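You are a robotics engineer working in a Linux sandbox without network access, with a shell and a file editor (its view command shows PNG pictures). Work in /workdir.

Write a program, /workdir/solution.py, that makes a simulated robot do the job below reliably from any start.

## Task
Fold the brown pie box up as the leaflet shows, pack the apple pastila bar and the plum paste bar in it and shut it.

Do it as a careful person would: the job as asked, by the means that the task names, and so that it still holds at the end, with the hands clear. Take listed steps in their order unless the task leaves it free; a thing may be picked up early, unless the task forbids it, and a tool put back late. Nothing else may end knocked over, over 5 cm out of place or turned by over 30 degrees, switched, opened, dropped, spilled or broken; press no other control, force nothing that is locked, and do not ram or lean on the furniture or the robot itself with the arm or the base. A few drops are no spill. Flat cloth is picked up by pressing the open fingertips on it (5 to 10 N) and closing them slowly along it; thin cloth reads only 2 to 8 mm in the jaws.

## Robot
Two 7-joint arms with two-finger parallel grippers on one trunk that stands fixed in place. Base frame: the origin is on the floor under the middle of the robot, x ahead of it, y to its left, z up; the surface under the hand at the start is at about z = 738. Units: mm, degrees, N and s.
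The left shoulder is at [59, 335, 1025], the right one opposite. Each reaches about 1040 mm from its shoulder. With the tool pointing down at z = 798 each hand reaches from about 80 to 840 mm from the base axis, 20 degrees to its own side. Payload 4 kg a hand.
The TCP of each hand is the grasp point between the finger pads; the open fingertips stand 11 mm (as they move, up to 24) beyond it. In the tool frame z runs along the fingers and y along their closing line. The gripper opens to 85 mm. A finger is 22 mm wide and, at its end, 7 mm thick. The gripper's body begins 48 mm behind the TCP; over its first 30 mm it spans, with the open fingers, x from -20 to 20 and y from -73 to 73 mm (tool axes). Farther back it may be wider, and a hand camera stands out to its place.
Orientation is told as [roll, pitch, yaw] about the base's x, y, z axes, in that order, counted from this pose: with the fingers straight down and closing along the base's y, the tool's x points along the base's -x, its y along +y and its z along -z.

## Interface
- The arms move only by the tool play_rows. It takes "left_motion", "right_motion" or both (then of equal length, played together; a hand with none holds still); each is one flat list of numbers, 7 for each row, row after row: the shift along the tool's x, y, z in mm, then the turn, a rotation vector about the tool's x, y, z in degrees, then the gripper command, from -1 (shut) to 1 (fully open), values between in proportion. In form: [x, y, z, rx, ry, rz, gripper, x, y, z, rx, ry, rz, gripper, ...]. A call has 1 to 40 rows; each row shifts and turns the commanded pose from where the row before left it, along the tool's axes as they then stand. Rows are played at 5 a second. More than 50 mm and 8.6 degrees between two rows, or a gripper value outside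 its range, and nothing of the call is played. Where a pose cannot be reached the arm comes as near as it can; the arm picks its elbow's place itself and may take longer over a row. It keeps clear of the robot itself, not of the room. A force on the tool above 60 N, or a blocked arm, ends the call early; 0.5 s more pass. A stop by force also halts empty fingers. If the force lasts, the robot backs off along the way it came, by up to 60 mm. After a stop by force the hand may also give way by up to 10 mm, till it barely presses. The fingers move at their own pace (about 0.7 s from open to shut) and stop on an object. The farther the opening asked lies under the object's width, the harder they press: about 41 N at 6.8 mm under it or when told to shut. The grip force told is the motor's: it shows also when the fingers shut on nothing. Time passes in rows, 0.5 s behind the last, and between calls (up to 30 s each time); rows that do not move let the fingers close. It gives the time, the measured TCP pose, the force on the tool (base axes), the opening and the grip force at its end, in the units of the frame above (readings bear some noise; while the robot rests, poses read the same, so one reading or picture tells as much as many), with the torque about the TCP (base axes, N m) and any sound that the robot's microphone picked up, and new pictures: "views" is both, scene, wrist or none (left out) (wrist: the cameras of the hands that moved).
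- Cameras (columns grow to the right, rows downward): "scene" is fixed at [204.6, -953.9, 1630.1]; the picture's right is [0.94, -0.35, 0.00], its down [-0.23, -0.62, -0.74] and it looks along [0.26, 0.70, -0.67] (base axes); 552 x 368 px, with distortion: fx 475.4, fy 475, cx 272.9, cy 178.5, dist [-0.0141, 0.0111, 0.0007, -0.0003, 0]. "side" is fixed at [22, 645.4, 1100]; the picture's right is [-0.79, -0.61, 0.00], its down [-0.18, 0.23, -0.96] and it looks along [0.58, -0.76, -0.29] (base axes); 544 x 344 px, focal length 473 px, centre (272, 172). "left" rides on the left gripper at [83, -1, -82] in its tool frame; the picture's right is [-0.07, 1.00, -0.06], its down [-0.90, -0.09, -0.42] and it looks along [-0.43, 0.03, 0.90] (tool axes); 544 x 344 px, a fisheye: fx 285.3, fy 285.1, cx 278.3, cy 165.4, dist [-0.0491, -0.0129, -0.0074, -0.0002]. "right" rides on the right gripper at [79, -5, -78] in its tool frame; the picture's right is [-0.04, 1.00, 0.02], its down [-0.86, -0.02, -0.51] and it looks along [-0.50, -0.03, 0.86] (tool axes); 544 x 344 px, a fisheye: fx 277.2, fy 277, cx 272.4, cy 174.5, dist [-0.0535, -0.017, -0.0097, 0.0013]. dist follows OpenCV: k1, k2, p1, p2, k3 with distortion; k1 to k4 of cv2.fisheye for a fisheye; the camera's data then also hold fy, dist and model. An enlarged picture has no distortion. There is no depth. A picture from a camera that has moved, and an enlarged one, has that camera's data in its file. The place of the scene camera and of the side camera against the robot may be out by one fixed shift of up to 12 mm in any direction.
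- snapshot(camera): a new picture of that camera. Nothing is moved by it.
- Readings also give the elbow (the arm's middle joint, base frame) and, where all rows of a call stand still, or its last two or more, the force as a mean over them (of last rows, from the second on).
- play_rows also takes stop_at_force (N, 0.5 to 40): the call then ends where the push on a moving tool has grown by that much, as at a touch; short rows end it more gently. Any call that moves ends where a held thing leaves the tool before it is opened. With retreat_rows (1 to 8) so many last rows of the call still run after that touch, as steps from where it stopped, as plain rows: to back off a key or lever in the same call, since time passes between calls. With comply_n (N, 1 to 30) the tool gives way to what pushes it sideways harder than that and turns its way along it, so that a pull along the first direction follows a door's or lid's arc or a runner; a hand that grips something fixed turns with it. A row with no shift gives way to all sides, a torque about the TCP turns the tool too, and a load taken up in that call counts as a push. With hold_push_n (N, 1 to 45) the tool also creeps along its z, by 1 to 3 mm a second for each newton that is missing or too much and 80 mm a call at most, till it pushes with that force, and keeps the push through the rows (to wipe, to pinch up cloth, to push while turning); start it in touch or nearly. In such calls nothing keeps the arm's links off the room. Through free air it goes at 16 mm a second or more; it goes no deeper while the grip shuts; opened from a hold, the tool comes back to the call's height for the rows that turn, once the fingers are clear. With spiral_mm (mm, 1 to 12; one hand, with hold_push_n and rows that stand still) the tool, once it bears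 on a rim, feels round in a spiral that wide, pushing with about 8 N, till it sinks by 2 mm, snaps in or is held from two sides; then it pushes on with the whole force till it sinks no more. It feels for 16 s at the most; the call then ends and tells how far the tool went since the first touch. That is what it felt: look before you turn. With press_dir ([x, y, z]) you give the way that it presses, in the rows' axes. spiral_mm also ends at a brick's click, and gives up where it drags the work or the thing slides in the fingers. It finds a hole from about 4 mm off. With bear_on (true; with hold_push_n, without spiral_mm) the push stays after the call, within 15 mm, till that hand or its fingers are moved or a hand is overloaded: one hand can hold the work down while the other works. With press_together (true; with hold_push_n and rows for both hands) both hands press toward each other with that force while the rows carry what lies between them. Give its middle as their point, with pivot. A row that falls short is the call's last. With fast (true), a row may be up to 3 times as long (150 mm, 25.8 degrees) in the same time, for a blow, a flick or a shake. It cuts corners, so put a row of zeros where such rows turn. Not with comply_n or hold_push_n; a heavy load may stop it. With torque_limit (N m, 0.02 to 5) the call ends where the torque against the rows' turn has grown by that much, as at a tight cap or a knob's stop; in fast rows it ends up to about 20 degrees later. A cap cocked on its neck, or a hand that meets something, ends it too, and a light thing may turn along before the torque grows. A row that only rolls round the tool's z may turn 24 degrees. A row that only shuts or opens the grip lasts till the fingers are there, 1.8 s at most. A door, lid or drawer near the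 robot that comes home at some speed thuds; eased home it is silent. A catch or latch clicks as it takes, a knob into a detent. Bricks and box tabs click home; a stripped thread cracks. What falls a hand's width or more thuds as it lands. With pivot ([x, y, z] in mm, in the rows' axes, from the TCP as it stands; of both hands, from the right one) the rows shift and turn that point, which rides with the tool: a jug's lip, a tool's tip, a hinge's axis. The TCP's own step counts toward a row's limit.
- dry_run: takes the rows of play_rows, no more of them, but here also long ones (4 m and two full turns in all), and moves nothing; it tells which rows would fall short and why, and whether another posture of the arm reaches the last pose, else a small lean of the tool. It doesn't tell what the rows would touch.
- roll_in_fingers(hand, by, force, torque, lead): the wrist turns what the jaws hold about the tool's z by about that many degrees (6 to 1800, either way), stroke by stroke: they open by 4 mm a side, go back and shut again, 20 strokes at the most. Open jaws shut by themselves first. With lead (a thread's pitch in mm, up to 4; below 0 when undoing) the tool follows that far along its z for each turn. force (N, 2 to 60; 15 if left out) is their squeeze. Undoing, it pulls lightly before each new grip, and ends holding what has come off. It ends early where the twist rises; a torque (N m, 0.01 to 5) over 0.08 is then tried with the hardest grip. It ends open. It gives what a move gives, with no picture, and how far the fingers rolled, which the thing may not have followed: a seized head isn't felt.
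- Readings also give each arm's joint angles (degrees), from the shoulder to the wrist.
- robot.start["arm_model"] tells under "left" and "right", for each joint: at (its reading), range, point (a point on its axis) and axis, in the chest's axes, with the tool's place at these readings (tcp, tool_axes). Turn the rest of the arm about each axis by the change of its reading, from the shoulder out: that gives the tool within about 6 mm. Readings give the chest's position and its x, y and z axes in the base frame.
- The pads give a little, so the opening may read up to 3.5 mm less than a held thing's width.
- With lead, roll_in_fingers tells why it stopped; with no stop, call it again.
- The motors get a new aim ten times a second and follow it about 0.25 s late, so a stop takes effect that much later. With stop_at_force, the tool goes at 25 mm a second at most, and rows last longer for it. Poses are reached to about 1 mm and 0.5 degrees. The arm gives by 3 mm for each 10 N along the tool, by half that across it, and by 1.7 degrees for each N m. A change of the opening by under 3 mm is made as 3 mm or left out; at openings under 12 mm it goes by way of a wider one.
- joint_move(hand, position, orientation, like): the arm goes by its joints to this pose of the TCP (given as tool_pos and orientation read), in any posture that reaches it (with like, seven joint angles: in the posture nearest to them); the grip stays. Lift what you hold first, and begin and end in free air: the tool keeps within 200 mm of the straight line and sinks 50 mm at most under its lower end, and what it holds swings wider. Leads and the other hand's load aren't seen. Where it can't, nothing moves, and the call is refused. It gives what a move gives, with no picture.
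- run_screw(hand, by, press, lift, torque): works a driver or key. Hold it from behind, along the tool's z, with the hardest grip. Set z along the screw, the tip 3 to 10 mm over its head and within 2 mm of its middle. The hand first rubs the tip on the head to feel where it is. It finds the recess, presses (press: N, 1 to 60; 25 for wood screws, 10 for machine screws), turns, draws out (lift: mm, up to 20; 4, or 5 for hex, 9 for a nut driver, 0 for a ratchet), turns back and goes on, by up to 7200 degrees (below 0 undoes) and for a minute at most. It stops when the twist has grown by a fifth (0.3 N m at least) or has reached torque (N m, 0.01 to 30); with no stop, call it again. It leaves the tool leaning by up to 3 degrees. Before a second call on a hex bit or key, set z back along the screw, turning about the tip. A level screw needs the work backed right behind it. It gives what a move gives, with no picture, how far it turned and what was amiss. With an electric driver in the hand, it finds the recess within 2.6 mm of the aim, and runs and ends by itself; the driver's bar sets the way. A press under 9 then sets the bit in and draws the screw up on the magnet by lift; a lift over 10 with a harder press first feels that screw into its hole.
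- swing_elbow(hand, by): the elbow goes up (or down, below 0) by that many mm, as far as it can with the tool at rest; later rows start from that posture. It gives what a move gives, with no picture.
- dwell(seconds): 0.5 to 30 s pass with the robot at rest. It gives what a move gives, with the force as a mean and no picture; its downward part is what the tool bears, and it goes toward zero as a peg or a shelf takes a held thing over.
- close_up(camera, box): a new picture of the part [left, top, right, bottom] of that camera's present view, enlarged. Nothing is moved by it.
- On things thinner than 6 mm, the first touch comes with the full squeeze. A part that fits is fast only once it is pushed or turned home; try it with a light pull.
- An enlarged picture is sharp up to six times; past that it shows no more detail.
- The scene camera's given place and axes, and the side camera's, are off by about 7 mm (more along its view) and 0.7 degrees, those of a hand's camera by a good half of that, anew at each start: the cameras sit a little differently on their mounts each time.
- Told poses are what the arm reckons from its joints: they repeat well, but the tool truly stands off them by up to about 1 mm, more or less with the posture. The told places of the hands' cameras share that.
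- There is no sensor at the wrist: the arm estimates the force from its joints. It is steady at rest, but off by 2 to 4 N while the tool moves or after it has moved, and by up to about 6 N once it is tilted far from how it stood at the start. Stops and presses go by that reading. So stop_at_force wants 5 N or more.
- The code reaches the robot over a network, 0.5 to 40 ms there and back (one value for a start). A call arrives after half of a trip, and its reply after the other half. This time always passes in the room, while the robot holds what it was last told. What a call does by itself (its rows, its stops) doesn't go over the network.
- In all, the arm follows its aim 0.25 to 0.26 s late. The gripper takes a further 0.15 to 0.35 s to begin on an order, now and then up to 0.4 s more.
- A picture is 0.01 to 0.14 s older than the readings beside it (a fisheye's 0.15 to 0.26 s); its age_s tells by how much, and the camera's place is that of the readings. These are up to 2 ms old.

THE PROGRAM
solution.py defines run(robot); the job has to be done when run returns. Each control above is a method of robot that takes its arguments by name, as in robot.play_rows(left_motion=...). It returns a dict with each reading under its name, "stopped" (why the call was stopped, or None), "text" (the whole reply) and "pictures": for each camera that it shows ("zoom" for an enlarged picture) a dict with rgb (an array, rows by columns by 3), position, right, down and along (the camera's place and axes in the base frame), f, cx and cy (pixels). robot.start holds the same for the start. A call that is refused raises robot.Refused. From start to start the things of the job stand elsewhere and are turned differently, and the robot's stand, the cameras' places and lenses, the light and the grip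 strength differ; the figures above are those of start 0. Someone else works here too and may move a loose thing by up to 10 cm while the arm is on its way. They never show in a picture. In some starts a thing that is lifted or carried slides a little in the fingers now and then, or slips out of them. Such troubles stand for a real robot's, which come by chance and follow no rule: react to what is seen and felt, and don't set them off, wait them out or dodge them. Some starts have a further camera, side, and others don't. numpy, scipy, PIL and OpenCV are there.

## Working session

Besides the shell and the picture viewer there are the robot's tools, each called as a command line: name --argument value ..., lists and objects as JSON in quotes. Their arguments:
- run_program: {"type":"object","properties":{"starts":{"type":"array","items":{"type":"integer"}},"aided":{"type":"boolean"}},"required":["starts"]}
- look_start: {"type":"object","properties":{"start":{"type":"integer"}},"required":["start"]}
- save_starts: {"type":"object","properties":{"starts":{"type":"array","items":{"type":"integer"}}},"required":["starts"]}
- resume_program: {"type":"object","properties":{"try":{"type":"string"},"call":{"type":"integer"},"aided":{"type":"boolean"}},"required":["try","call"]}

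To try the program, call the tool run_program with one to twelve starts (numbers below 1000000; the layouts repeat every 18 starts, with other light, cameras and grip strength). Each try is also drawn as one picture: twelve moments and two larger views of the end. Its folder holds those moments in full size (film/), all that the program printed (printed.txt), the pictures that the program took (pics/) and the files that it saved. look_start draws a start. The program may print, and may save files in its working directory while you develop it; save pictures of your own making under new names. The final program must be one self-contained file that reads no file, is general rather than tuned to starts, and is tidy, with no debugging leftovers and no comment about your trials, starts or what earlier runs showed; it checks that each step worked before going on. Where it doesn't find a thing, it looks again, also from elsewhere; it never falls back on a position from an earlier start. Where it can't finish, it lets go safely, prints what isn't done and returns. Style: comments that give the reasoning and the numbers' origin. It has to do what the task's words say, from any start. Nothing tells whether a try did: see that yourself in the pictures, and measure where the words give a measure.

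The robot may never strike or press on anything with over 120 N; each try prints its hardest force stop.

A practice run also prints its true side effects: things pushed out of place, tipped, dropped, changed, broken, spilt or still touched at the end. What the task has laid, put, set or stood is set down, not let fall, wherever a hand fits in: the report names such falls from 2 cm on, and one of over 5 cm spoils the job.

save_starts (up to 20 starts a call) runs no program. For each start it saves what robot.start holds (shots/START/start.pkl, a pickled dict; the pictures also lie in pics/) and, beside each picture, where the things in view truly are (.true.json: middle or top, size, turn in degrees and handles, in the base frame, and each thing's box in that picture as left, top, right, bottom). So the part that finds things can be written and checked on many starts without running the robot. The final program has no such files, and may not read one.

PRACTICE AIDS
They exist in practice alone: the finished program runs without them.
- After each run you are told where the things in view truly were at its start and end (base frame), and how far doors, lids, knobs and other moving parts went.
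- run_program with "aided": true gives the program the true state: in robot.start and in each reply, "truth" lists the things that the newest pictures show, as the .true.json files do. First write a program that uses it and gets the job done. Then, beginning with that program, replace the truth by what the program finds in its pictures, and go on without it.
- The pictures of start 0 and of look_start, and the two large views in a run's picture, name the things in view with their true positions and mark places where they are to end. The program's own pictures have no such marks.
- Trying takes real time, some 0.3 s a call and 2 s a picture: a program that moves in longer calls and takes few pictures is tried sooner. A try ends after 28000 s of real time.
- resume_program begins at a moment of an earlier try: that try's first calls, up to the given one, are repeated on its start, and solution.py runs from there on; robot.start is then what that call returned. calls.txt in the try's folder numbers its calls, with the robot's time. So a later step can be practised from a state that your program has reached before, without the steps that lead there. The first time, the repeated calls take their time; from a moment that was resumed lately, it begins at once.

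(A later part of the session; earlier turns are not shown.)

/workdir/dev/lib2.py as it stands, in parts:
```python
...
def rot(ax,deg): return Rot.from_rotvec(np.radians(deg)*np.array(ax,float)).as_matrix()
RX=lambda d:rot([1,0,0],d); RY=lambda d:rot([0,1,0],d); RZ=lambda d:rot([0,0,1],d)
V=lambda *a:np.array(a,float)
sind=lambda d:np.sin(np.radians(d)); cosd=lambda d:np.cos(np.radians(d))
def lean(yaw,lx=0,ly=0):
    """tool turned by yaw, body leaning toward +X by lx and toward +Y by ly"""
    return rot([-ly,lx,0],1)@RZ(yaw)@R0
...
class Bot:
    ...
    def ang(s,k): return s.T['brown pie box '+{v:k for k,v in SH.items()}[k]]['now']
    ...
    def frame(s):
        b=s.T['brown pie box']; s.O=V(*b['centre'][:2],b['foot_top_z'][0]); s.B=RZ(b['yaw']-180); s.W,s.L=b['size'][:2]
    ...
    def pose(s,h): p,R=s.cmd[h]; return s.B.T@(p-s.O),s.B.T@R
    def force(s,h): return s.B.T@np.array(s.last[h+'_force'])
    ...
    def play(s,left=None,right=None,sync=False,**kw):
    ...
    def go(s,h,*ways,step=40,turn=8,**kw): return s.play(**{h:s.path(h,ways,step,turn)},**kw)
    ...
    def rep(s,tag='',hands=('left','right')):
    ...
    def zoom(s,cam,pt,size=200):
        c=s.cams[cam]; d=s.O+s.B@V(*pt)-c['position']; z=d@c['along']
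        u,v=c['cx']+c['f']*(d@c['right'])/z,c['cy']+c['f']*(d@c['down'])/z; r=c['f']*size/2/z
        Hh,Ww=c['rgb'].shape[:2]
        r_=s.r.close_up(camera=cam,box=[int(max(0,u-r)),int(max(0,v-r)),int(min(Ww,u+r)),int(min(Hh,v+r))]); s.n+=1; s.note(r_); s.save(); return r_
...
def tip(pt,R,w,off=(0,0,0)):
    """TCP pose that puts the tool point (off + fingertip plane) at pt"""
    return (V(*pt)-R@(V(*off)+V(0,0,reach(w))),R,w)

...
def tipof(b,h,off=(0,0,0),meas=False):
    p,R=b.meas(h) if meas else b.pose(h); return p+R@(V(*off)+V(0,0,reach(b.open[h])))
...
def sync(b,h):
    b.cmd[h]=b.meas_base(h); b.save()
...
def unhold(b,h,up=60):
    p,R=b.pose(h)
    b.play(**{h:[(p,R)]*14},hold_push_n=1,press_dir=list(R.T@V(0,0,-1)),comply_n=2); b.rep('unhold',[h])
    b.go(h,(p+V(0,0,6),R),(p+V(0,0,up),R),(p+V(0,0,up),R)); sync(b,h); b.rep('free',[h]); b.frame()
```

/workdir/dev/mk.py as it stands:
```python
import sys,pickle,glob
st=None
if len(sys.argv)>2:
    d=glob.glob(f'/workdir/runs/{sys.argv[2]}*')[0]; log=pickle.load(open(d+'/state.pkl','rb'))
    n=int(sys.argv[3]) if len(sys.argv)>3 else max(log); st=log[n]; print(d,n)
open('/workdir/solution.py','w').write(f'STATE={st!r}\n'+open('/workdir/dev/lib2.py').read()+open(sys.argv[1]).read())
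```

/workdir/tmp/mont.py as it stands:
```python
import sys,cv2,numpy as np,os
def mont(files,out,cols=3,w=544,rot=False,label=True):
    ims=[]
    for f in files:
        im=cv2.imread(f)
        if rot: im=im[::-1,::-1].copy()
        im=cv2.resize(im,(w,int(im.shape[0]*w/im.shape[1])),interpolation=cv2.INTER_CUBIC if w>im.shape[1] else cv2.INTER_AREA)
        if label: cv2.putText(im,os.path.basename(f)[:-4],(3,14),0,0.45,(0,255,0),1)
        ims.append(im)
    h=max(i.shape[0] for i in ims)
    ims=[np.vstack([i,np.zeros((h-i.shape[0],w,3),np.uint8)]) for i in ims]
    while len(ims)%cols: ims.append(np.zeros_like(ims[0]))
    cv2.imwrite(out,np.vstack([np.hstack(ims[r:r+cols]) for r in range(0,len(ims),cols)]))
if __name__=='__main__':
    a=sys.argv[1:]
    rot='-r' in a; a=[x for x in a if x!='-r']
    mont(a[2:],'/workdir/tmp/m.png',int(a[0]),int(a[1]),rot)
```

resume_program --try "020_start16" --call 7 --aided true

```text
start 16: the program ran to its end; ended at 263 s after 76 calls; force stops 0; side effects: pie box is still touched; pie box inner is still touched; picture: runs/031_start16/film.png
truly, at the start (base frame, mm): brown pie box middle [550.0, -223.0, 742.0], turned 166.0 degrees; apple pastila bar middle [498.0, 128.0, 761.0], turned 167.0 degrees; brown pie box inside top [550.0, -225.0, 743.0], turned 166.0 degrees; plum paste bar middle [519.0, 204.0, 761.0], turned 170.0 degrees; sweets board middle [517.0, 166.0, 747.0], turned 75.0 degrees; brown pie box right side middle [450.0, -199.0, 742.0], turned to -0.0 degrees (shut 90.0, open 0.0); brown pie box right back ear middle [424.0, -306.0, 742.0], turned to 0.0 degrees (shut 90.0, open 0.0); brown pie box back wall middle [524.0, -333.0, 742.0], turned to -0.0 degrees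 (shut 90.0, open 0.0); brown pie box right front ear middle [476.0, -93.0, 742.0], turned to -0.0 degrees (shut 90.0, open 0.0); brown pie box left side middle [651.0, -248.0, 742.0], turned to -0.0 degrees (shut 90.0, open 0.0); brown pie box front wall middle [577.0, -114.0, 742.0], turned to -0.0 degrees (shut 90.0, open 0.0); brown pie box left back ear middle [625.0, -354.0, 742.0], turned to 0.0 degrees (shut 90.0, open 0.0); brown pie box right lid wing middle [408.0, -420.0, 742.0], turned to 0.0 degrees (shut 90.0, open 0.0); brown pie box lid middle [499.0, -438.0, 742.0], turned to 0.0 degrees (shut 90.0, open 0.0); brown pie box wall top middle [584.0, -82.0, 742.0], turned to -0.0 degrees (shut 90.0, open 0.0); brown pie box inner wall middle [592.0, -51.0, 742.0], turned to 0.0 degrees (shut 90.0, open 0.0)
truly, at the end (base frame, mm): brown pie box middle [548.0, -222.0, 742.0], turned 168.0 degrees; apple pastila bar middle [498.0, 128.0, 761.0], turned 167.0 degrees; brown pie box inside top [547.0, -223.0, 743.0], turned 168.0 degrees; plum paste bar middle [519.0, 204.0, 761.0], turned 170.0 degrees; brown pie box wall top middle [566.0, -137.0, 801.0], turned to 66.3 degrees (shut 90.0, open 0.0); brown pie box inner wall middle [560.0, -164.0, 788.0], turned to 60.2 degrees (shut 90.0, open 0.0); brown pie box front wall middle [566.0, -137.0, 771.0], turned to 83.9 degrees (shut 90.0, open 0.0); brown pie box right front ear middle [520.0, -133.0, 771.0], turned to 89.1 degrees (shut 90.0, open 0.0); brown pie box left front ear middle [608.0, -154.0, 770.0], turned to 93.7 degrees (shut 90.0, open 0.0); brown pie box left back ear middle [573.0, -311.0, 770.0], turned to 87.7 degrees (shut 90.0, open 0.0); brown pie box right back ear middle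 [486.0, -292.0, 771.0], turned to 87.7 degrees (shut 90.0, open 0.0); brown pie box back wall middle [523.0, -332.0, 742.0], turned to 0.0 degrees (shut 90.0, open 0.0); brown pie box left side middle [619.0, -237.0, 771.0], turned to 91.6 degrees (shut 90.0, open 0.0); brown pie box right side middle [475.0, -206.0, 771.0], turned to 89.0 degrees (shut 90.0, open 0.0); brown pie box lid middle [500.0, -437.0, 742.0], turned to -0.0 degrees (shut 90.0, open 0.0); brown pie box right lid wing middle [410.0, -421.0, 742.0], turned to 0.0 degrees (shut 90.0, open 0.0)
truly, parts that move: brown pie box right side turns from 90 (shut) to 0 (open) degrees: -0 at the start, -0 to 161 on the way, 89 at the end; brown pie box right back ear turns from 90 (shut) to 0 (open) degrees: 0 at the start, -77.3 to 150.2 on the way, 87.7 at the end; brown pie box back wall turns from 90 (shut) to 0 (open) degrees: -0 at the start, -0 to 0.3 on the way, 0 at the end; brown pie box right front ear turns from 90 (shut) to 0 (open) degrees: -0 at the start, -77.8 to 150 on the way, 89.1 at the end; brown pie box left side turns from 90 (shut) to 0 (open) degrees: -0 at the start, -0 to 155.2 on the way, 91.6 at the end; brown pie box front wall turns from 90 (shut) to 0 (open) degrees: -0 at the start, -1.3 to 83.9 on the way, 83.9 at the end; brown pie box left back ear turns from 90 (shut) to 0 (open) degrees: 0 at the start, -56.7 to 150.1 on the way, 87.7 at the end; brown pie box right lid wing turns from 90 (shut) to 0 (open) degrees: 0 at the start, 0 to 0 on the way, 0 at the end
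F[-2 4 41] g0 |  box[2, -1, 2] y166 t0
13 up | r e[-6 -1 -2] F[-10 1 1] g0 | ns=33 box[0, 0, 2] y167 t0
15 off | ns=11 box[0, 0, 2] y167 t0
16 up | r e[-3 -1 3] F[-8 -1 5] g0 | ns=66 box[2, 0, 2] y167 t0
18 over | r e[1 0 3] F[-7 -0 24] g0 | ns=161 nfe=-78 nbe=-77 box[2, 0, 2] y167 t0
19 off | ns=86 nfe=-37 nbe=-37 box[2, 0, 2] y167 t0
24 up | r e[3 -1 3] F[10 1 1] g0 | fs=38 box[-1, 0, 2] y167 t0
26 off | fs=13 box[-1, 0, 2] y167 t0
27 up | r e[2 -0 1] F[3 2 -0] g0 | fs=69 box[-1, 0, 2] y167 t0
29 over | r e[4 1 5] F[1 -0 18] g0 | fs=155 ffe=-57 fbe=-57 box[-1, 0, 2] y167 t0
30 off | fs=83 ffe=-28 fbe=-28 box[-1, 0, 2] y167 t0
35 ear | r e[0 -0 0] F[-2 2 0] g3 | fs=85 fbe=150 box[0, 0, 2] y167 t0
37 off | fs=84 fbe=88 box[0, 0, 2] y167 t0
41 ear | r e[-0 0 -0] F[-2 3 1] g3 | nbe=150 box[0, 0, 2] y167 t0
43 off | nbe=88 box[0, 0, 2] y167 t0
44 unhold | l e[-5 1 -4] F[-1 -1 2] g0 |  box[-7, 4, 2] y167 t0
45 free | l e[0 0 0] F[-1 2 -0] g0 |  box[-7, 4, 2] y167 t0
47 hold | l e[1 0 -6] F[0 0 39] g0 |  box[1, 0, 2] y167 t0
51 ear | r e[-1 -0 0] F[-0 -1 0] g3 | nfe=150 box[0, 0, 2] y167 t0
53 off | nfe=88 box[0, 0, 2] y167 t0
58 ear | r e[0 1 2] F[-3 4 2] g3 | fs=87 ffe=151 box[0, 0, 2] y167 t0
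60 off | fs=84 ffe=88 box[0, 0, 2] y167 t0
62 hold | r e[-0 -1 -4] F[-0 1 38] g0 |  box[0, 0, 2] y167 t0
63 unhold | l e[-5 3 -3] F[1 1 0] g0 |  box[0, 0, 2] y167 t0
64 free | l e[0 0 0] F[-1 -0 -0] g0 |  box[0, 0, 2] y167 t0
68 up | l e[2 8 1] F[1 7 1] g0 | wt=26 iw=16 box[0, -1, 2] y167 t0
69 off | wt=8 iw=1 box[0, -1, 2] y167 t0
71 up | l e[0 -0 1] F[-0 3 0] g70 | fw=4 wt=67 iw=14 box[0, -1, 2] y167 t0
73 raise | l e[-1 -1 -7] F[4 -1 -9] g3 | fw=60 wt=27 iw=2 box[0, -1, 2] y168 t0
74 raise | l e[0 -0 1] F[2 1 -2] g14 | wt=54 iw=7 box[0, -1, 2] y168 t0
75 open | l e[0 -0 0] F[-1 -0 -2] g40 | fw=31 wt=37 iw=3 box[0, -1, 2] y168 t0
77 roll45,35 | l e[-1 -0 1] F[-1 0 -2] g70 | fw=42 wt=47 iw=5 box[0, 0, 2] y168 t0
78 roll70,50 | l e[1 -1 1] F[-1 1 2] g70 | fw=67 wt=52 iw=6 box[0, 0, 2] y168 t0
79 roll78,80 | l e[1 -0 2] F[-1 2 2] g70 | fw=77 wt=67 iw=10 box[0, 0, 2] y168 t0
80 roll80,105 | l e[1 -3 5] F[-1 -2 5] g71 | ffe=96 fw=81 wt=77 iw=15 box[0, 0, 2] y168 t0
81 roll82,120 | l e[1 -1 4] F[-1 1 6] g43 | ns=89 fs=90 nfe=90 wt=83 iw=26 box[0, 0, 2] y168 t0
   >> 82 ['stopped in row 2 (left hand): the held thing left the tool; the commanded pose is now the measured one']
82 roll85,135 | l e[0 0 0] F[0 2 4] g35 | fs=92 nfe=89 ffe=94 fw=84 wt=66 iw=60 box[0, 0, 2] y168 t0
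```

```bash
cd /workdir
cat > dev/sC.py <<'E'
def run(robot):
    b=Bot(robot); b.frame(); W,L,H=b.W,b.L,58
    def at(y,z,w): return tip((0,L/2+y,z),lean(180,-12,0),w)
    def inner(y,z,w,l): return tip((0,L/2+y,z),lean(180,-12,l),w,(0,w/2,0))
    u=lambda a:V(cosd(a),sind(a))
    def link(f,g,l,w=None,r=38):
        p=V(0,1.5)+H*u(f)+7*u(f+.5*g)+r*u(f+g)+1.5*u(f+g-90)
        if w is None: w=((p-V(0,1.5))@u(f+90)+2.5)/cosd(l-90+f)
        return inner(*p,w,l)
    for f,g,l,w in [(85,135,14,None),(88,150,6,None),(90,160,0,None),(90,170,0,None)]:
        for k in range(3):
            b.go('left',link(f,g,l,w),link(f,g,l,w),step=4); b.rep(f'roll{f},{g}',['left'])
            if not b.last['stopped']: break
        if np.linalg.norm(b.force('left'))>25: b.zoom('scene',(0,60,40),240); return
    for w in (13,9,0):
        b.play(left=[at(-3.5,24,w)]*4); b.rep(f'pinch{w}',['left']); print(b.last['left_grip_force'])
    b.zoom('scene',(0,60,40),240)
    b.play(left=[at(-3.5,24,40)]*4); b.rep('open',['left','right'])
    b.go('left',at(-3.5,90,40),at(30,120,40),step=10); b.rep('up',['left'])
    b.zoom('scene',(0,60,40),240)
E
python3 dev/mk.py dev/sC.py 031 82
```

```text
/workdir/runs/031_start16 82
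```

resume_program --try "031_start16" --call 82 --aided true

```text
start 16: the program ran to its end; ended at 277 s after 11 calls; force stops 0; side effects: pie box is still touched; picture: runs/032_start16/film.png
truly, at the start (base frame, mm): brown pie box middle [550.0, -223.0, 742.0], turned 166.0 degrees; apple pastila bar middle [498.0, 128.0, 761.0], turned 167.0 degrees; brown pie box inside top [550.0, -225.0, 743.0], turned 166.0 degrees; plum paste bar middle [519.0, 204.0, 761.0], turned 170.0 degrees; sweets board middle [517.0, 166.0, 747.0], turned 75.0 degrees; brown pie box right side middle [450.0, -199.0, 742.0], turned to -0.0 degrees (shut 90.0, open 0.0); brown pie box right back ear middle [424.0, -306.0, 742.0], turned to 0.0 degrees (shut 90.0, open 0.0); brown pie box back wall middle [524.0, -333.0, 742.0], turned to -0.0 degrees (shut 90.0, open 0.0); brown pie box right front ear middle [476.0, -93.0, 742.0], turned to -0.0 degrees (shut 90.0, open 0.0); brown pie box left side middle [651.0, -248.0, 742.0], turned to -0.0 degrees (shut 90.0, open 0.0); brown pie box front wall middle [577.0, -114.0, 742.0], turned to -0.0 degrees (shut 90.0, open 0.0); brown pie box left back ear middle [625.0, -354.0, 742.0], turned to 0.0 degrees (shut 90.0, open 0.0); brown pie box right lid wing middle [408.0, -420.0, 742.0], turned to 0.0 degrees (shut 90.0, open 0.0); brown pie box lid middle [499.0, -438.0, 742.0], turned to 0.0 degrees (shut 90.0, open 0.0); brown pie box wall top middle [584.0, -82.0, 742.0], turned to -0.0 degrees (shut 90.0, open 0.0); brown pie box inner wall middle [592.0, -51.0, 742.0], turned to 0.0 degrees (shut 90.0, open 0.0)
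truly, at the end (base frame, mm): brown pie box middle [548.0, -222.0, 742.0], turned 168.0 degrees; apple pastila bar middle [498.0, 128.0, 761.0], turned 167.0 degrees; brown pie box inside top [547.0, -223.0, 743.0], turned 168.0 degrees; plum paste bar middle [519.0, 204.0, 761.0], turned 170.0 degrees; brown pie box right back ear middle [486.0, -291.0, 772.0], turned to 87.7 degrees (shut 90.0, open 0.0); brown pie box left back ear middle [575.0, -311.0, 772.0], turned to 87.7 degrees (shut 90.0, open 0.0); brown pie box back wall middle [524.0, -332.0, 742.0], turned to 0.0 degrees (shut 90.0, open 0.0); brown pie box right side middle [475.0, -205.0, 771.0], turned to 88.5 degrees (shut 90.0, open 0.0); brown pie box left side middle [621.0, -238.0, 771.0], turned to 88.5 degrees (shut 90.0, open 0.0); brown pie box wall top middle [565.0, -143.0, 801.0], turned to 74.8 degrees (shut 90.0, open 0.0); brown pie box inner wall middle [564.0, -146.0, 773.0], turned to 104.2 degrees (shut 90.0, open 0.0); brown pie box front wall middle [566.0, -140.0, 771.0], turned to 89.7 degrees (shut 90.0, open 0.0); brown pie box right front ear middle [520.0, -133.0, 772.0], turned to 89.6 degrees (shut 90.0, open 0.0); brown pie box left front ear middle [610.0, -153.0, 772.0], turned to 89.6 degrees (shut 90.0, open 0.0); brown pie box lid middle [501.0, -437.0, 742.0], turned to -0.0 degrees (shut 90.0, open 0.0); brown pie box right lid wing middle [410.0, -421.0, 742.0], turned to 0.0 degrees (shut 90.0, open 0.0)
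truly, parts that move: brown pie box right side turns from 90 (shut) to 0 (open) degrees: -0 at the start, -0 to 161 on the way, 88.5 at the end; brown pie box right back ear turns from 90 (shut) to 0 (open) degrees: 0 at the start, -77.3 to 150.2 on the way, 87.7 at the end; brown pie box back wall turns from 90 (shut) to 0 (open) degrees: -0 at the start, -0 to 0.3 on the way, 0 at the end; brown pie box right front ear turns from 90 (shut) to 0 (open) degrees: -0 at the start, -77.8 to 150 on the way, 89.6 at the end; brown pie box left side turns from 90 (shut) to 0 (open) degrees: -0 at the start, -0 to 155.2 on the way, 88.5 at the end; brown pie box front wall turns from 90 (shut) to 0 (open) degrees: -0 at the start, -1.3 to 89.8 on the way, 89.7 at the end; brown pie box left back ear turns from 90 (shut) to 0 (open) degrees: 0 at the start, -56.7 to 150.1 on the way, 87.7 at the end; brown pie box right lid wing turns from 90 (shut) to 0 (open) degrees: 0 at the start, 0 to 0 on the way, 0 at the end
83 roll85,135 | l e[0 -0 1] F[0 0 2] g37 | ffe=89 fw=86 wt=80 iw=52 box[0, 0, 2] y168 t0
84 roll88,150 | l e[0 -1 1] F[-0 2 3] g30 | fs=89 fw=88 wt=87 iw=60 box[0, 0, 2] y168 t0
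85 roll90,160 | l e[-0 -0 0] F[-2 1 1] g24 | wt=92 iw=65 box[0, 0, 2] y168 t0
86 roll90,170 | l e[-0 -1 1] F[-1 -1 2] g20 | wt=89 iw=74 box[0, 0, 2] y168 t0
87 pinch13 | l e[-0 -3 1] F[-1 -3 -0] g19 | wt=86 iw=80 box[0, 0, 2] y168 t0
23.7
88 pinch9 | l e[0 -1 1] F[-2 -2 1] g15 | fw=89 wt=75 iw=96 box[0, 0, 2] y168 t0
21.6
89 pinch0 | l e[-0 1 2] F[-4 1 3] g10 | ns=88 wt=74 iw=106 box[0, 0, 2] y168 t0
26.6
91 open | l e[0 -0 -0] F[-2 1 -1] g40 | r e[-0 -0 0] F[-0 -0 39] g0 | iw=104 box[0, 0, 2] y168 t0
92 up | l e[-0 -0 -0] F[-1 1 -0] g40 |  box[0, 0, 2] y168 t0
```

```bash
cd /workdir; python3 tmp/mont.py 2 700 runs/032*/pics/*zoom*.png; python3 - <<'E'
import json,glob
for l in open(glob.glob('/workdir/runs/032*')[0]+'/readings.txt'):
    d=json.loads(l); print({k:v for k,v in d.items() if not k.startswith(('left','right','chest','cmd'))})
E
```

```text
{'stopped': None, 'clock': 264.1, 'n': 83}
{'stopped': None, 'clock': 265.2, 'n': 84}
{'stopped': None, 'clock': 266.7, 'n': 85}
{'stopped': None, 'clock': 267.8, 'n': 86}
{'stopped': None, 'clock': 269.1, 'n': 87}
{'stopped': None, 'clock': 270.9, 'n': 88}
{'stopped': None, 'clock': 272.7, 'n': 89}
{'stopped': None, 'clock': 272.7, 'n': 90}
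{'stopped': None, 'clock': 274.1, 'n': 91}
{'stopped': None, 'clock': 277.0, 'n': 92}
{'stopped': None, 'clock': 277.0, 'n': 93}
```

View /workdir/tmp/m.png

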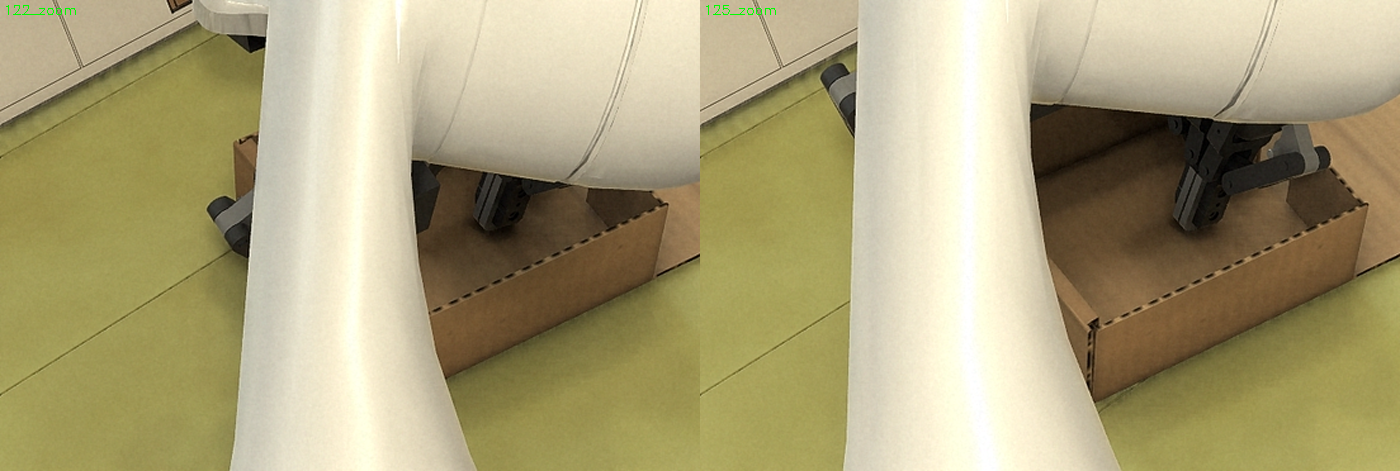

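```bash
cd /workdir
cat > dev/sC.py <<'E'
def run(robot):
    b=Bot(robot); b.frame(); W,L,H=b.W,b.L,58; LID=154
    RF=lean(180,-12,0)
    def at(y,z,w): return tip((0,L/2+y,z),RF,w)
    b.go('left',at(-6,80,40),at(-6,80,0),at(-6,70,0),at(-6,68,0)); p,R=b.pose('left')
    b.play(left=[(p,R)]*12,hold_push_n=20,press_dir=list(R.T@V(0,0,-1))); b.rep('press',['left']); print(b.last['text'][:90],b.last['text'][-200:],tipof(b,'left',meas=True))
    b.go('left',at(-6,90,0),at(-6,90,0)); sync(b,'left'); b.rep('off',[])
    b.go('left',at(-3.5,85,40),at(-3.5,85,40),at(-3.5,24,40),step=15); b.play(left=[at(-3.5,24,0)]*3); b.rep('pinch',['left'])
    unhold(b,'right',100)
    u=lambda a:V(0,-cosd(a),sind(a))
    def tilt(way,t):
        c=V(0,L/2+1.5,0); Q=RX(-t); return (c+Q@(way[0]-c),Q@way[1],way[2])
    def wing(s,al,a,w,out=0):
        Q=rot(u(al),s*a); h=V(s*(W/2-5.5),-L/2,1.5)+u(al)*(H+LID-42+out)
        return tip(h+Q@V(s*29,0,0),Q@RX(90-al)@lean(180),w)
    T=42
    b.go('right',tip((-140,-120,200),lean(135,0,-25),85),tip((-150,-330,330),lean(180,0,-48),85))
    b.play(left=[tilt(at(-3.5,24,0),t) for t in np.linspace(0,T,12)]); b.rep('tilt',['left'])
    b.go('right',tilt(wing(-1,-3,0,85,110),T),tilt(wing(-1,-3,0,85),T),step=25); b.play(right=[tilt(wing(-1,-3,0,20),T)]*2); b.rep('fork'); b.zoom('scene',(0,-120,150),450)
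    ts=np.linspace(T,0,16)
    b.play(left=[tilt(at(-3.5,24,0),t) for t in ts],right=[tilt(wing(-1,T-t,0,20),t) for t in ts]); b.rep('down')
    b.play(right=[wing(-1,al,0,14) for al in np.linspace(T,92,9)]+[wing(-1,92,0,14)]*10); b.rep('back')
    def crease(s,al):
        b.play(right=[wing(s,al,0,w) for w in (14,0,0,0)]+[wing(s,al,a,0) for a in np.linspace(0,102,15)]+[wing(s,al,102,0)]*18); b.rep('wing')
        b.play(right=[wing(s,al,a,0) for a in np.linspace(102,56,8)]+[wing(s,al,56,40)]*3)
        b.go('right',wing(s,al,56,40,110),step=25); b.rep('off',[])
    b.play(right=[wing(-1,al,0,14) for al in np.linspace(92,50,8)]); crease(-1,50)
    b.go('right',wing(1,50,0,85,110),wing(1,50,0,85),step=25); crease(1,50)
    b.zoom('scene',(0,-120,100),450)
E
python3 dev/mk.py dev/sC.py 032 92
```

```text
/workdir/runs/032_start16 92
```

resume_program --try "032_start16" --call 92 --aided true

```text
start 16: the program ran to its end; ended at 342 s after 23 calls; force stops 0; side effects: pie box front is still touched; pie box inner is still touched; picture: runs/033_start16/film.png
truly, at the start (base frame, mm): brown pie box middle [550.0, -223.0, 742.0], turned 166.0 degrees; apple pastila bar middle [498.0, 128.0, 761.0], turned 167.0 degrees; brown pie box inside top [550.0, -225.0, 743.0], turned 166.0 degrees; plum paste bar middle [519.0, 204.0, 761.0], turned 170.0 degrees; sweets board middle [517.0, 166.0, 747.0], turned 75.0 degrees; brown pie box right side middle [450.0, -199.0, 742.0], turned to -0.0 degrees (shut 90.0, open 0.0); brown pie box right back ear middle [424.0, -306.0, 742.0], turned to 0.0 degrees (shut 90.0, open 0.0); brown pie box back wall middle [524.0, -333.0, 742.0], turned to -0.0 degrees (shut 90.0, open 0.0); brown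 pie box right front ear middle [476.0, -93.0, 742.0], turned to -0.0 degrees (shut 90.0, open 0.0); brown pie box left side middle [651.0, -248.0, 742.0], turned to -0.0 degrees (shut 90.0, open 0.0); brown pie box front wall middle [577.0, -114.0, 742.0], turned to -0.0 degrees (shut 90.0, open 0.0); brown pie box left back ear middle [625.0, -354.0, 742.0], turned to 0.0 degrees (shut 90.0, open 0.0); brown pie box right lid wing middle [408.0, -420.0, 742.0], turned to 0.0 degrees (shut 90.0, open 0.0); brown pie box lid middle [499.0, -438.0, 742.0], turned to 0.0 degrees (shut 90.0, open 0.0); brown pie box wall top middle [584.0, -82.0, 742.0], turned to -0.0 degrees (shut 90.0, open 0.0); brown pie box inner wall middle [592.0, -51.0, 742.0], turned to 0.0 degrees (shut 90.0, open 0.0)
truly, at the end (base frame, mm): brown pie box middle [546.0, -223.0, 742.0], turned 168.0 degrees; apple pastila bar middle [498.0, 128.0, 761.0], turned 167.0 degrees; brown pie box inside top [546.0, -225.0, 743.0], turned 168.0 degrees; plum paste bar middle [519.0, 204.0, 761.0], turned 170.0 degrees; brown pie box wall top middle [563.0, -145.0, 800.0], turned to 86.5 degrees (shut 90.0, open 0.0); brown pie box inner wall middle [562.0, -148.0, 772.0], turned to 94.0 degrees (shut 90.0, open 0.0); brown pie box front wall middle [563.0, -141.0, 771.0], turned to 90.0 degrees (shut 90.0, open 0.0); brown pie box right side middle [473.0, -208.0, 771.0], turned to 89.0 degrees (shut 90.0, open 0.0); brown pie box left side middle [619.0, -239.0, 771.0], turned to 89.0 degrees (shut 90.0, open 0.0); brown pie box lid flap middle [486.0, -513.0, 853.0], turned to -0.0 degrees (shut 90.0, open 0.0); brown pie box right back ear middle [485.0, -294.0, 771.0], turned to 87.8 degrees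 (shut 90.0, open 0.0); brown pie box left back ear middle [574.0, -312.0, 771.0], turned to 87.7 degrees (shut 90.0, open 0.0); brown pie box left lid wing middle [594.0, -445.0, 807.0], turned to 0.0 degrees (shut 90.0, open 0.0); brown pie box back wall middle [524.0, -330.0, 756.0], turned to 28.3 degrees (shut 90.0, open 0.0); brown pie box lid middle [505.0, -424.0, 806.0], turned to -0.9 degrees (shut 90.0, open 0.0); brown pie box right lid wing middle [425.0, -402.0, 824.0], turned to 56.8 degrees (shut 90.0, open 0.0)
truly, parts that move: brown pie box right side turns from 90 (shut) to 0 (open) degrees: -0 at the start, -0 to 89.5 on the way, 89 at the end; brown pie box right back ear turns from 90 (shut) to 0 (open) degrees: 0 at the start, 0 to 89.2 on the way, 87.8 at the end; brown pie box back wall turns from 90 (shut) to 0 (open) degrees: -0 at the start, -2.6 to 84.9 on the way, 28.3 at the end; brown pie box right front ear turns from 90 (shut) to 0 (open) degrees: -0 at the start, -0 to 90.7 on the way, 89.6 at the end; brown pie box left side turns from 90 (shut) to 0 (open) degrees: -0 at the start, -0 to 91.6 on the way, 89 at the end; brown pie box front wall turns from 90 (shut) to 0 (open) degrees: -0 at the start, -0 to 90.4 on the way, 90 at the end; brown pie box left back ear turns from 90 (shut) to 0 (open) degrees: 0 at the start, 0 to 89.2 on the way, 87.7 at the end; brown pie box right lid wing turns from 90 (shut) to 0 (open) degrees: 0 at the start, 0 to 102 on the way, 56.8 at the end
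   >> 94 ['heard: click, click']
94 press | l e[2 -3 -7] F[-3 1 20] g0 | fw=90 wt=86 iw=93 box[0, 0, 2] y168 t0
clock: 281.4
left_tool_pos: [560.7, -148.8, 824.7]
left_orientation: [0.6, 12.4, 168.1]
le 0]
left joints allow a turn about the tool's z of: [240.0, -170.0]
chest position: [-1.2, 0.3, 1024.9]
chest axes: [[1.0, 0.0, 0.0012], [0.0, 1.0, -0.0005], [-0.0012, 0.0005, 1.0]]
heard: click, click [ 2.40788943 73.99616828 61.03032469]
95 off | fw=90 box[0, 0, 2] y168 t0
97 pinch | l e[1 1 1] F[-0 2 1] g10 | iw=94 box[0, 0, 2] y168 t0
98 unhold | r e[-5 -2 2] F[-2 0 -1] g0 |  box[0, -1, 2] y168 t0
99 free | r e[0 0 0] F[-1 0 0] g0 |  box[0, -1, 2] y168 t0
101 tilt | l e[-1 -1 1] F[-0 0 1] g10 | bw=-3 lid=-1 box[-1, 21, 57] y168 t41
103 fork | l e[-1 -0 1] F[0 0 1] g10 | r e[-2 1 -0] F[-1 0 -1] g20 |  box[-1, 21, 57] y168 t41
105 down | l e[-1 0 2] F[-2 2 3] g10 | r e[-2 1 -0] F[-1 -1 -1] g20 | fw=90 bw=31 lid=11 box[-2, 0, 3] y168 t0
106 back | l e[-1 -1 2] F[2 -2 2] g10 | r e[-1 1 0] F[-0 -1 1] g14 | nbe=89 fbe=89 bw=85 lid=9 box[-2, 0, 2] y168 t0
108 wing | l e[-0 -0 2] F[-2 -1 3] g10 | r e[-2 1 -0] F[-4 0 0] g3 | nbe=88 fbe=88 lid=-4 nw=102 box[-1, -1, 2] y168 t0
110 off | bw=30 lid=-1 nw=57 box[-2, -1, 2] y168 t0
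112 wing | l e[-1 -1 2] F[-1 1 5] g10 | r e[-1 2 -0] F[-1 -1 1] g0 |  box[-2, 0, 2] y168 t0
114 off | bw=28 box[-2, 0, 2] y168 t0
```

```bash
cd /workdir
cat > dev/sL.py <<'E'
H=58; LID=154; FL=51
u=lambda a:V(0,-cosd(a),sind(a))
def wing(b,s,al,la,a,w,out=0):
    t=al+la; Q=rot(u(t),s*a); h=V(s*(b.W/2-5.5),-b.L/2,1.5)+u(al)*H+u(t)*(LID-42+out)
    return tip(h+Q@V(s*29,0,0),Q@RX(90-t)@lean(180),w)
def flap(b,al,la,f,w,out=0,be=0):
    t=al+la; h=V(0,-b.L/2,1.5)+u(al)*H+u(t)*LID+u(t+f)*(FL-27+out)
    return tip(h,RX(90-t-f)@lean(180,-be,0),w)
def ls(a,b,n): return np.linspace(a,b,n+1)[1:]
E
cat dev/sL.py - > dev/sC.py <<'E'
def run(robot):
    b=Bot(robot); b.frame()
    def crease(s,al,la):
        b.play(right=[wing(b,s,al,la,0,0)]*3+[wing(b,s,al,la,a,0) for a in ls(0,100,14)]+[wing(b,s,al,la,100,0)]*18); b.rep('wing')
        b.play(right=[wing(b,s,al,la,a,0) for a in ls(100,56,7)]+[wing(b,s,al,la,56,40)]*3)
        b.go('right',wing(b,s,al,la,56,40,110),step=25); b.rep('off',[])
    b.play(right=[wing(b,-1,92,0,0,0)]*20); b.rep('back')
    b.play(right=[wing(b,-1,al,la,0,0) for al,la in ls((92,0),(10,105),20)]+[wing(b,-1,10,105,0,0)]*20); b.rep('lid')
    b.play(right=[wing(b,-1,al,la,0,0) for al,la in ls((10,105),(40,55),10)]); b.rep('mid')
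    crease(-1,40,55); al,la=b.ang('bw'),b.ang('lid')
    b.go('right',wing(b,1,al,la,0,85,110),wing(b,1,al,la,0,85),step=25); crease(1,al,la); al,la=b.ang('bw'),b.ang('lid')
    b.zoom('scene',(0,-120,100),450)
    b.go('right',flap(b,al,la,0,85,45,15),flap(b,al,la,0,85,0,15),step=25); b.play(right=[flap(b,al,la,0,0,0,15)]*3); b.rep('pinch')
    b.play(right=[flap(b,*q,0,0,15) for q in ls((al,la,0),(3,0,128),24)]+[flap(b,3,0,128,0,0,15)]*16); b.rep('flap'); b.zoom('scene',(0,-120,100),450)
    b.play(right=[flap(b,*q,0,0,15) for q in ls((3,0,128),(22,35,72),14)]); b.rep('ret')
    b.play(right=[flap(b,22,35,72,25,0,15)]*2); b.go('right',flap(b,22,35,72,25,10,15),step=10)
    p,R=b.pose('right'); b.go('right',(p+V(0,25,35),R),(p+V(-20,40,120),lean(180,-15,20)),(p+V(-100,40,160),lean(180)),step=10); b.rep('off'); b.zoom('scene',(0,-120,100),450)
E
python3 dev/mk.py dev/sC.py 033 106
```

```text
/workdir/runs/033_start16 106
```

resume_program --try "033_start16" --call 106 --aided true

```text
start 16: the program crashed; ended at 320 s after 2 calls; force stops 0; side effects: pie box front is still touched; pie box inner is still touched; pie box right dust is still touched; picture: runs/034_start16/film.png
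truly, at the start (base frame, mm): brown pie box middle [550.0, -223.0, 742.0], turned 166.0 degrees; apple pastila bar middle [498.0, 128.0, 761.0], turned 167.0 degrees; brown pie box inside top [550.0, -225.0, 743.0], turned 166.0 degrees; plum paste bar middle [519.0, 204.0, 761.0], turned 170.0 degrees; sweets board middle [517.0, 166.0, 747.0], turned 75.0 degrees; brown pie box right side middle [450.0, -199.0, 742.0], turned to -0.0 degrees (shut 90.0, open 0.0); brown pie box right back ear middle [424.0, -306.0, 742.0], turned to 0.0 degrees (shut 90.0, open 0.0); brown pie box back wall middle [524.0, -333.0, 742.0], turned to -0.0 degrees (shut 90.0, open 0.0); brown pie box right front ear middle [476.0, -93.0, 742.0], turned to -0.0 degrees (shut 90.0, open 0.0); brown pie box left side middle [651.0, -248.0, 742.0], turned to -0.0 degrees (shut 90.0, open 0.0); brown pie box front wall middle [577.0, -114.0, 742.0], turned to -0.0 degrees (shut 90.0, open 0.0); brown pie box left back ear middle [625.0, -354.0, 742.0], turned to 0.0 degrees (shut 90.0, open 0.0); brown pie box right lid wing middle [408.0, -420.0, 742.0], turned to 0.0 degrees (shut 90.0, open 0.0); brown pie box lid middle [499.0, -438.0, 742.0], turned to 0.0 degrees (shut 90.0, open 0.0); brown pie box wall top middle [584.0, -82.0, 742.0], turned to -0.0 degrees (shut 90.0, open 0.0); brown pie box inner wall middle [592.0, -51.0, 742.0], turned to 0.0 degrees (shut 90.0, open 0.0)
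truly, at the end (base frame, mm): brown pie box middle [546.0, -223.0, 742.0], turned 168.0 degrees; apple pastila bar middle [498.0, 128.0, 761.0], turned 167.0 degrees; brown pie box inside top [545.0, -225.0, 743.0], turned 168.0 degrees; plum paste bar middle [519.0, 204.0, 761.0], turned 170.0 degrees; brown pie box wall top middle [563.0, -145.0, 800.0], turned to 86.6 degrees (shut 90.0, open 0.0); brown pie box inner wall middle [562.0, -148.0, 771.0], turned to 93.9 degrees (shut 90.0, open 0.0); brown pie box front wall middle [563.0, -141.0, 771.0], turned to 90.0 degrees (shut 90.0, open 0.0); brown pie box right front ear middle [518.0, -135.0, 771.0], turned to 89.6 degrees (shut 90.0, open 0.0); brown pie box left front ear middle [608.0, -154.0, 771.0], turned to 89.6 degrees (shut 90.0, open 0.0); brown pie box right lid wing middle [433.0, -308.0, 844.0], turned to 0.4 degrees (shut 90.0, open 0.0); brown pie box lid flap middle [531.0, -293.0, 937.0], turned to -0.0 degrees (shut 90.0, open 0.0); brown pie box right side middle [473.0, -208.0, 771.0], turned to 89.0 degrees (shut 90.0, open 0.0); brown pie box lid middle [523.0, -329.0, 841.0], turned to 85.3 degrees (shut 90.0, open 0.0); brown pie box left side middle [619.0, -239.0, 771.0], turned to 89.0 degrees (shut 90.0, open 0.0); brown pie box right back ear middle [484.0, -294.0, 771.0], turned to 87.8 degrees (shut 90.0, open 0.0); brown pie box left back ear middle [573.0, -313.0, 771.0], turned to 87.8 degrees (shut 90.0, open 0.0)
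truly, parts that move: brown pie box right side turns from 90 (shut) to 0 (open) degrees: -0 at the start, -0 to 89 on the way, 89 at the end; brown pie box right back ear turns from 90 (shut) to 0 (open) degrees: 0 at the start, 0 to 90 on the way, 87.8 at the end; brown pie box back wall turns from 90 (shut) to 0 (open) degrees: -0 at the start, -2.6 to 90.4 on the way, 25.6 at the end; brown pie box right front ear turns from 90 (shut) to 0 (open) degrees: -0 at the start, -0 to 89.6 on the way, 89.6 at the end; brown pie box left side turns from 90 (shut) to 0 (open) degrees: -0 at the start, -0 to 89 on the way, 89 at the end; brown pie box front wall turns from 90 (shut) to 0 (open) degrees: -0 at the start, -0 to 90.4 on the way, 90 at the end; brown pie box left back ear turns from 90 (shut) to 0 (open) degrees: 0 at the start, 0 to 90 on the way, 87.8 at the end; brown pie box right lid wing turns from 90 (shut) to 0 (open) degrees: 0 at the start, 0 to 0.4 on the way, 0.4 at the end
107 back | l e[-1 -0 2] F[-0 -1 4] g10 | r e[-1 0 0] F[1 -1 2] g3 | nbe=90 fbe=90 bw=90 lid=3 box[0, 0, 2] y168 t0
   >> 108 ['right hand out of reach, approached as far as the arm can: row 17 (row 17: the arm would meet the other arm; short by 4.0 mm and 1.0 degrees)']
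None
Traceback (most recent call last):
  File "solution.py", line 147, in run
    b.play(right=[wing(b,-1,al,la,0,0) for al,la in ls((92,0),(10,105),20)]+[wing(b,-1,10,105,0,0)]*20); b.rep('lid')
    ~~~~~~^^^^^^^^^^^^^^^^^^^^^^^^^^^^^^^^^^^^^^^^^^^^^^^^^^^^^^^^^^^^^^^^^^^^^^^^^^^^^^^^^^^^^^^^^^^^^
  File "solution.py", line 61, in play
    if 'out of reach' in s.last['text'] or 'short by' in s.last['text']: print(s.last['stopped']); raise RuntimeError('reach')
                                                                                                   ^^^^^^^^^^^^^^^^^^^^^^^^^^^
RuntimeError: reach
```

```bash
cd /workdir
cat dev/sL.py - > dev/sC.py <<'E'
def run(robot):
    b=Bot(robot); b.frame(); W,L=b.W,b.L
    RS=lean(90,0,36)
    def at(d,w): return tip(V(-W/2,28,22)-RS[:,2]*d,RS,w)
    b.go('left',tip((0,110,110),lean(180,-12,0),30),at(90,30),at(60,30),at(0,30),step=20); b.play(left=[at(0,0)]*3); b.rep('pinch',['left'])
    unhold(b,'right',70)
    def tilt(way,t):
        c=V(0,L/2+1.5,0); Q=RX(-t); return (c+Q@(way[0]-c),Q@way[1],way[2])
    T=28
    b.go('right',tip((-20,-160,110),lean(90,0,-25),85),tip((-150,-380,240),lean(180,0,-62),85))
    b.play(left=[tilt(at(0,0),t) for t in np.linspace(0,T,10)]); b.rep('tilt',['left'])
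    b.go('right',tilt(wing(b,-1,-3,0,0,85,110),T),tilt(wing(b,-1,-3,0,0,85),T),step=25); b.play(right=[tilt(wing(b,-1,-3,0,0,14),T)]*2); b.rep('fork')
    ts=np.linspace(T,0,12)
    b.play(left=[tilt(at(0,0),t) for t in ts],right=[tilt(wing(b,-1,T-t,0,0,14),t) for t in ts]); b.rep('down')
    b.play(right=[wing(b,-1,al,0,0,14) for al in ls(T,92,12)]+[wing(b,-1,92,0,0,0)]*24); b.rep('back')
    def crease(s,al,la):
        b.play(right=[wing(b,s,al,la,0,0)]*3+[wing(b,s,al,la,a,0) for a in ls(0,100,14)]+[wing(b,s,al,la,100,0)]*18); b.rep('wing')
        b.play(right=[wing(b,s,al,la,a,0) for a in ls(100,56,7)]+[wing(b,s,al,la,56,40)]*3)
        b.go('right',wing(b,s,al,la,56,40,110),step=25); b.rep('off',[])
    b.play(right=[wing(b,-1,al,la,0,0) for al,la in ls((92,0),(6,105),20)]+[wing(b,-1,6,105,0,0)]*20); b.rep('lid')
    b.play(right=[wing(b,-1,al,la,0,0) for al,la in ls((6,105),(40,50),10)]); b.rep('mid')
    crease(-1,40,50); al,la=b.ang('bw'),b.ang('lid')
    b.go('right',wing(b,1,al,la,0,85,110),wing(b,1,al,la,0,85),step=25); crease(1,al,la); al,la=b.ang('bw'),b.ang('lid')
    b.zoom('scene',(0,-120,100),450)
    b.go('right',flap(b,al,la,0,85,45,10),flap(b,al,la,0,85,0,10),step=25); b.play(right=[flap(b,al,la,0,0,0,10)]*3); b.rep('pinch')
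    b.play(right=[flap(b,*q,0,0,10) for q in ls((al,la,0),(3,0,126),24)]+[flap(b,3,0,126,0,0,10)]*16); b.rep('flap'); b.zoom('scene',(0,-120,100),450)
    b.play(right=[flap(b,*q,0,0,10) for q in ls((3,0,126),(22,30,72),14)]); b.rep('ret')
    b.play(right=[flap(b,22,30,72,25,0,10)]*2); b.go('right',flap(b,22,30,72,25,10,10),step=10)
    p,R=b.pose('right'); b.go('right',(p+V(0,25,35),lean(180,-10,25)),(p+V(-20,40,120),lean(180,-10,5)),(p+V(-100,40,160),lean(180)),step=10); b.rep('off'); b.zoom('scene',(0,-120,100),450)
E
python3 dev/mk.py dev/sC.py 033 95
```

```text
/workdir/runs/033_start16 95
```

resume_program --try "033_start16" --call 95 --aided true

```text
start 16: the program ran to its end; ended at 378 s after 29 calls; force stops 0; side effects: pie box right side is still touched; picture: runs/035_start16/film.png
truly, at the start (base frame, mm): brown pie box middle [550.0, -223.0, 742.0], turned 166.0 degrees; apple pastila bar middle [498.0, 128.0, 761.0], turned 167.0 degrees; brown pie box inside top [550.0, -225.0, 743.0], turned 166.0 degrees; plum paste bar middle [519.0, 204.0, 761.0], turned 170.0 degrees; sweets board middle [517.0, 166.0, 747.0], turned 75.0 degrees; brown pie box right side middle [450.0, -199.0, 742.0], turned to -0.0 degrees (shut 90.0, open 0.0); brown pie box right back ear middle [424.0, -306.0, 742.0], turned to 0.0 degrees (shut 90.0, open 0.0); brown pie box back wall middle [524.0, -333.0, 742.0], turned to -0.0 degrees (shut 90.0, open 0.0); brown pie box right front ear middle [476.0, -93.0, 742.0], turned to -0.0 degrees (shut 90.0, open 0.0); brown pie box left side middle [651.0, -248.0, 742.0], turned to -0.0 degrees (shut 90.0, open 0.0); brown pie box front wall middle [577.0, -114.0, 742.0], turned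 to -0.0 degrees (shut 90.0, open 0.0); brown pie box left back ear middle [625.0, -354.0, 742.0], turned to 0.0 degrees (shut 90.0, open 0.0); brown pie box right lid wing middle [408.0, -420.0, 742.0], turned to 0.0 degrees (shut 90.0, open 0.0); brown pie box lid middle [499.0, -438.0, 742.0], turned to 0.0 degrees (shut 90.0, open 0.0); brown pie box wall top middle [584.0, -82.0, 742.0], turned to -0.0 degrees (shut 90.0, open 0.0); brown pie box inner wall middle [592.0, -51.0, 742.0], turned to 0.0 degrees (shut 90.0, open 0.0)
truly, at the end (base frame, mm): brown pie box middle [550.0, -219.0, 742.0], turned 168.0 degrees; apple pastila bar middle [498.0, 128.0, 761.0], turned 167.0 degrees; brown pie box inside top [550.0, -221.0, 743.0], turned 168.0 degrees; plum paste bar middle [519.0, 204.0, 761.0], turned 170.0 degrees; brown pie box right side middle [477.0, -204.0, 771.0], turned to 90.1 degrees (shut 90.0, open 0.0); brown pie box inner wall middle [566.0, -143.0, 772.0], turned to 92.8 degrees (shut 90.0, open 0.0); brown pie box wall top middle [566.0, -140.0, 800.0], turned to 86.5 degrees (shut 90.0, open 0.0); brown pie box front wall middle [567.0, -136.0, 771.0], turned to 89.5 degrees (shut 90.0, open 0.0); brown pie box right back ear middle [490.0, -290.0, 771.0], turned to 87.8 degrees (shut 90.0, open 0.0); brown pie box left front ear middle [612.0, -149.0, 771.0], turned to 89.6 degrees (shut 90.0, open 0.0); brown pie box left side middle [623.0, -234.0, 771.0], turned to 89.0 degrees (shut 90.0, open 0.0); brown pie box left back ear middle [578.0, -308.0, 771.0], turned to 87.7 degrees (shut 90.0, open 0.0); brown pie box back wall middle [527.0, -329.0, 747.0], turned to 9.9 degrees (shut 90.0, open 0.0); brown pie box right lid wing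 middle [429.0, -396.0, 814.0], turned to 55.2 degrees (shut 90.0, open 0.0); brown pie box lid middle [508.0, -420.0, 797.0], turned to 24.5 degrees (shut 90.0, open 0.0); brown pie box lid flap middle [496.0, -478.0, 864.0], turned to 69.9 degrees (shut 90.0, open 0.0)
truly, parts that move: brown pie box right side turns from 90 (shut) to 0 (open) degrees: -0 at the start, -0 to 90.9 on the way, 90.1 at the end; brown pie box right back ear turns from 90 (shut) to 0 (open) degrees: 0 at the start, 0 to 89.6 on the way, 87.8 at the end; brown pie box back wall turns from 90 (shut) to 0 (open) degrees: -0 at the start, -2.5 to 89.1 on the way, 9.9 at the end; brown pie box right front ear turns from 90 (shut) to 0 (open) degrees: -0 at the start, -0 to -0 on the way, -0 at the end; brown pie box left side turns from 90 (shut) to 0 (open) degrees: -0 at the start, -0 to 89 on the way, 89 at the end; brown pie box front wall turns from 90 (shut) to 0 (open) degrees: -0 at the start, -0 to 90.4 on the way, 89.5 at the end; brown pie box left back ear turns from 90 (shut) to 0 (open) degrees: 0 at the start, 0 to 89.6 on the way, 87.7 at the end; brown pie box right lid wing turns from 90 (shut) to 0 (open) degrees: 0 at the start, -0.1 to 99.6 on the way, 55.2 at the end
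97 pinch | l e[-1 -1 0] F[-1 0 -1] g3 | ns=90 fw=90 box[0, 0, 2] y168 t0
98 unhold | r e[-6 -2 1] F[-1 1 0] g0 |  box[1, 1, 2] y168 t0
99 free | r e[0 0 0] F[0 1 -1] g0 |  box[1, 1, 2] y168 t0
101 tilt | l e[1 -0 0] F[-0 -1 2] g3 | bw=-2 lid=-1 box[1, 13, 41] y168 t28
103 fork | l e[1 -0 0] F[0 -2 3] g3 | r e[0 0 -1] F[-0 -1 -0] g14 |  box[1, 13, 41] y168 t28
104 down | l e[1 0 0] F[0 -1 3] g3 | r e[0 -0 -1] F[-1 1 1] g14 | bw=18 lid=11 box[2, 2, 2] y168 t0
105 back | l e[0 0 0] F[1 2 1] g3 | r e[0 -1 1] F[-1 -1 2] g3 | nbe=90 fbe=90 bw=89 lid=3 box[1, 2, 2] y168 t0
106 lid | l e[0 0 0] F[-1 -0 4] g3 | r e[0 0 1] F[-0 0 5] g3 | nbe=88 fbe=88 bw=6 lid=105 box[1, 2, 2] y168 t0
107 mid | l e[0 -0 0] F[-1 0 3] g3 | r e[-0 1 -0] F[-1 1 -1] g3 | bw=38 lid=52 box[1, 2, 2] y168 t0
108 wing | l e[0 0 0] F[-1 0 2] g3 | r e[-1 0 -0] F[-2 0 1] g3 | nw=100 box[1, 2, 2] y168 t0
110 off | bw=22 lid=53 nw=55 box[1, 2, 2] y168 t0
112 wing | l e[-0 1 0] F[-4 3 3] g3 | r e[0 -0 1] F[3 -1 2] g3 | ns=91 lid=57 fwg=100 box[-1, 3, 3] y168 t1
114 off | bw=19 fwg=55 box[1, 2, 3] y168 t0
117 pinch | l e[0 -0 -0] F[-0 1 3] g3 | r e[-0 0 0] F[-0 0 -0] g3 | lid=55 box[1, 2, 2] y168 t0
118 flap | l e[0 1 0] F[-3 4 2] g3 | r e[0 -2 0] F[-0 -2 2] g3 | bw=0 lid=5 flap=124 box[0, 3, 2] y168 t0
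120 ret | l e[0 0 -0] F[-3 0 2] g3 | r e[0 1 -0] F[1 0 -0] g3 | lid=35 flap=70 box[1, 2, 2] y168 t0
123 off | l e[0 -0 -0] F[-1 -1 2] g3 | r e[0 0 0] F[0 0 -1] g25 | bw=10 lid=24 box[1, 2, 2] y168 t0
```

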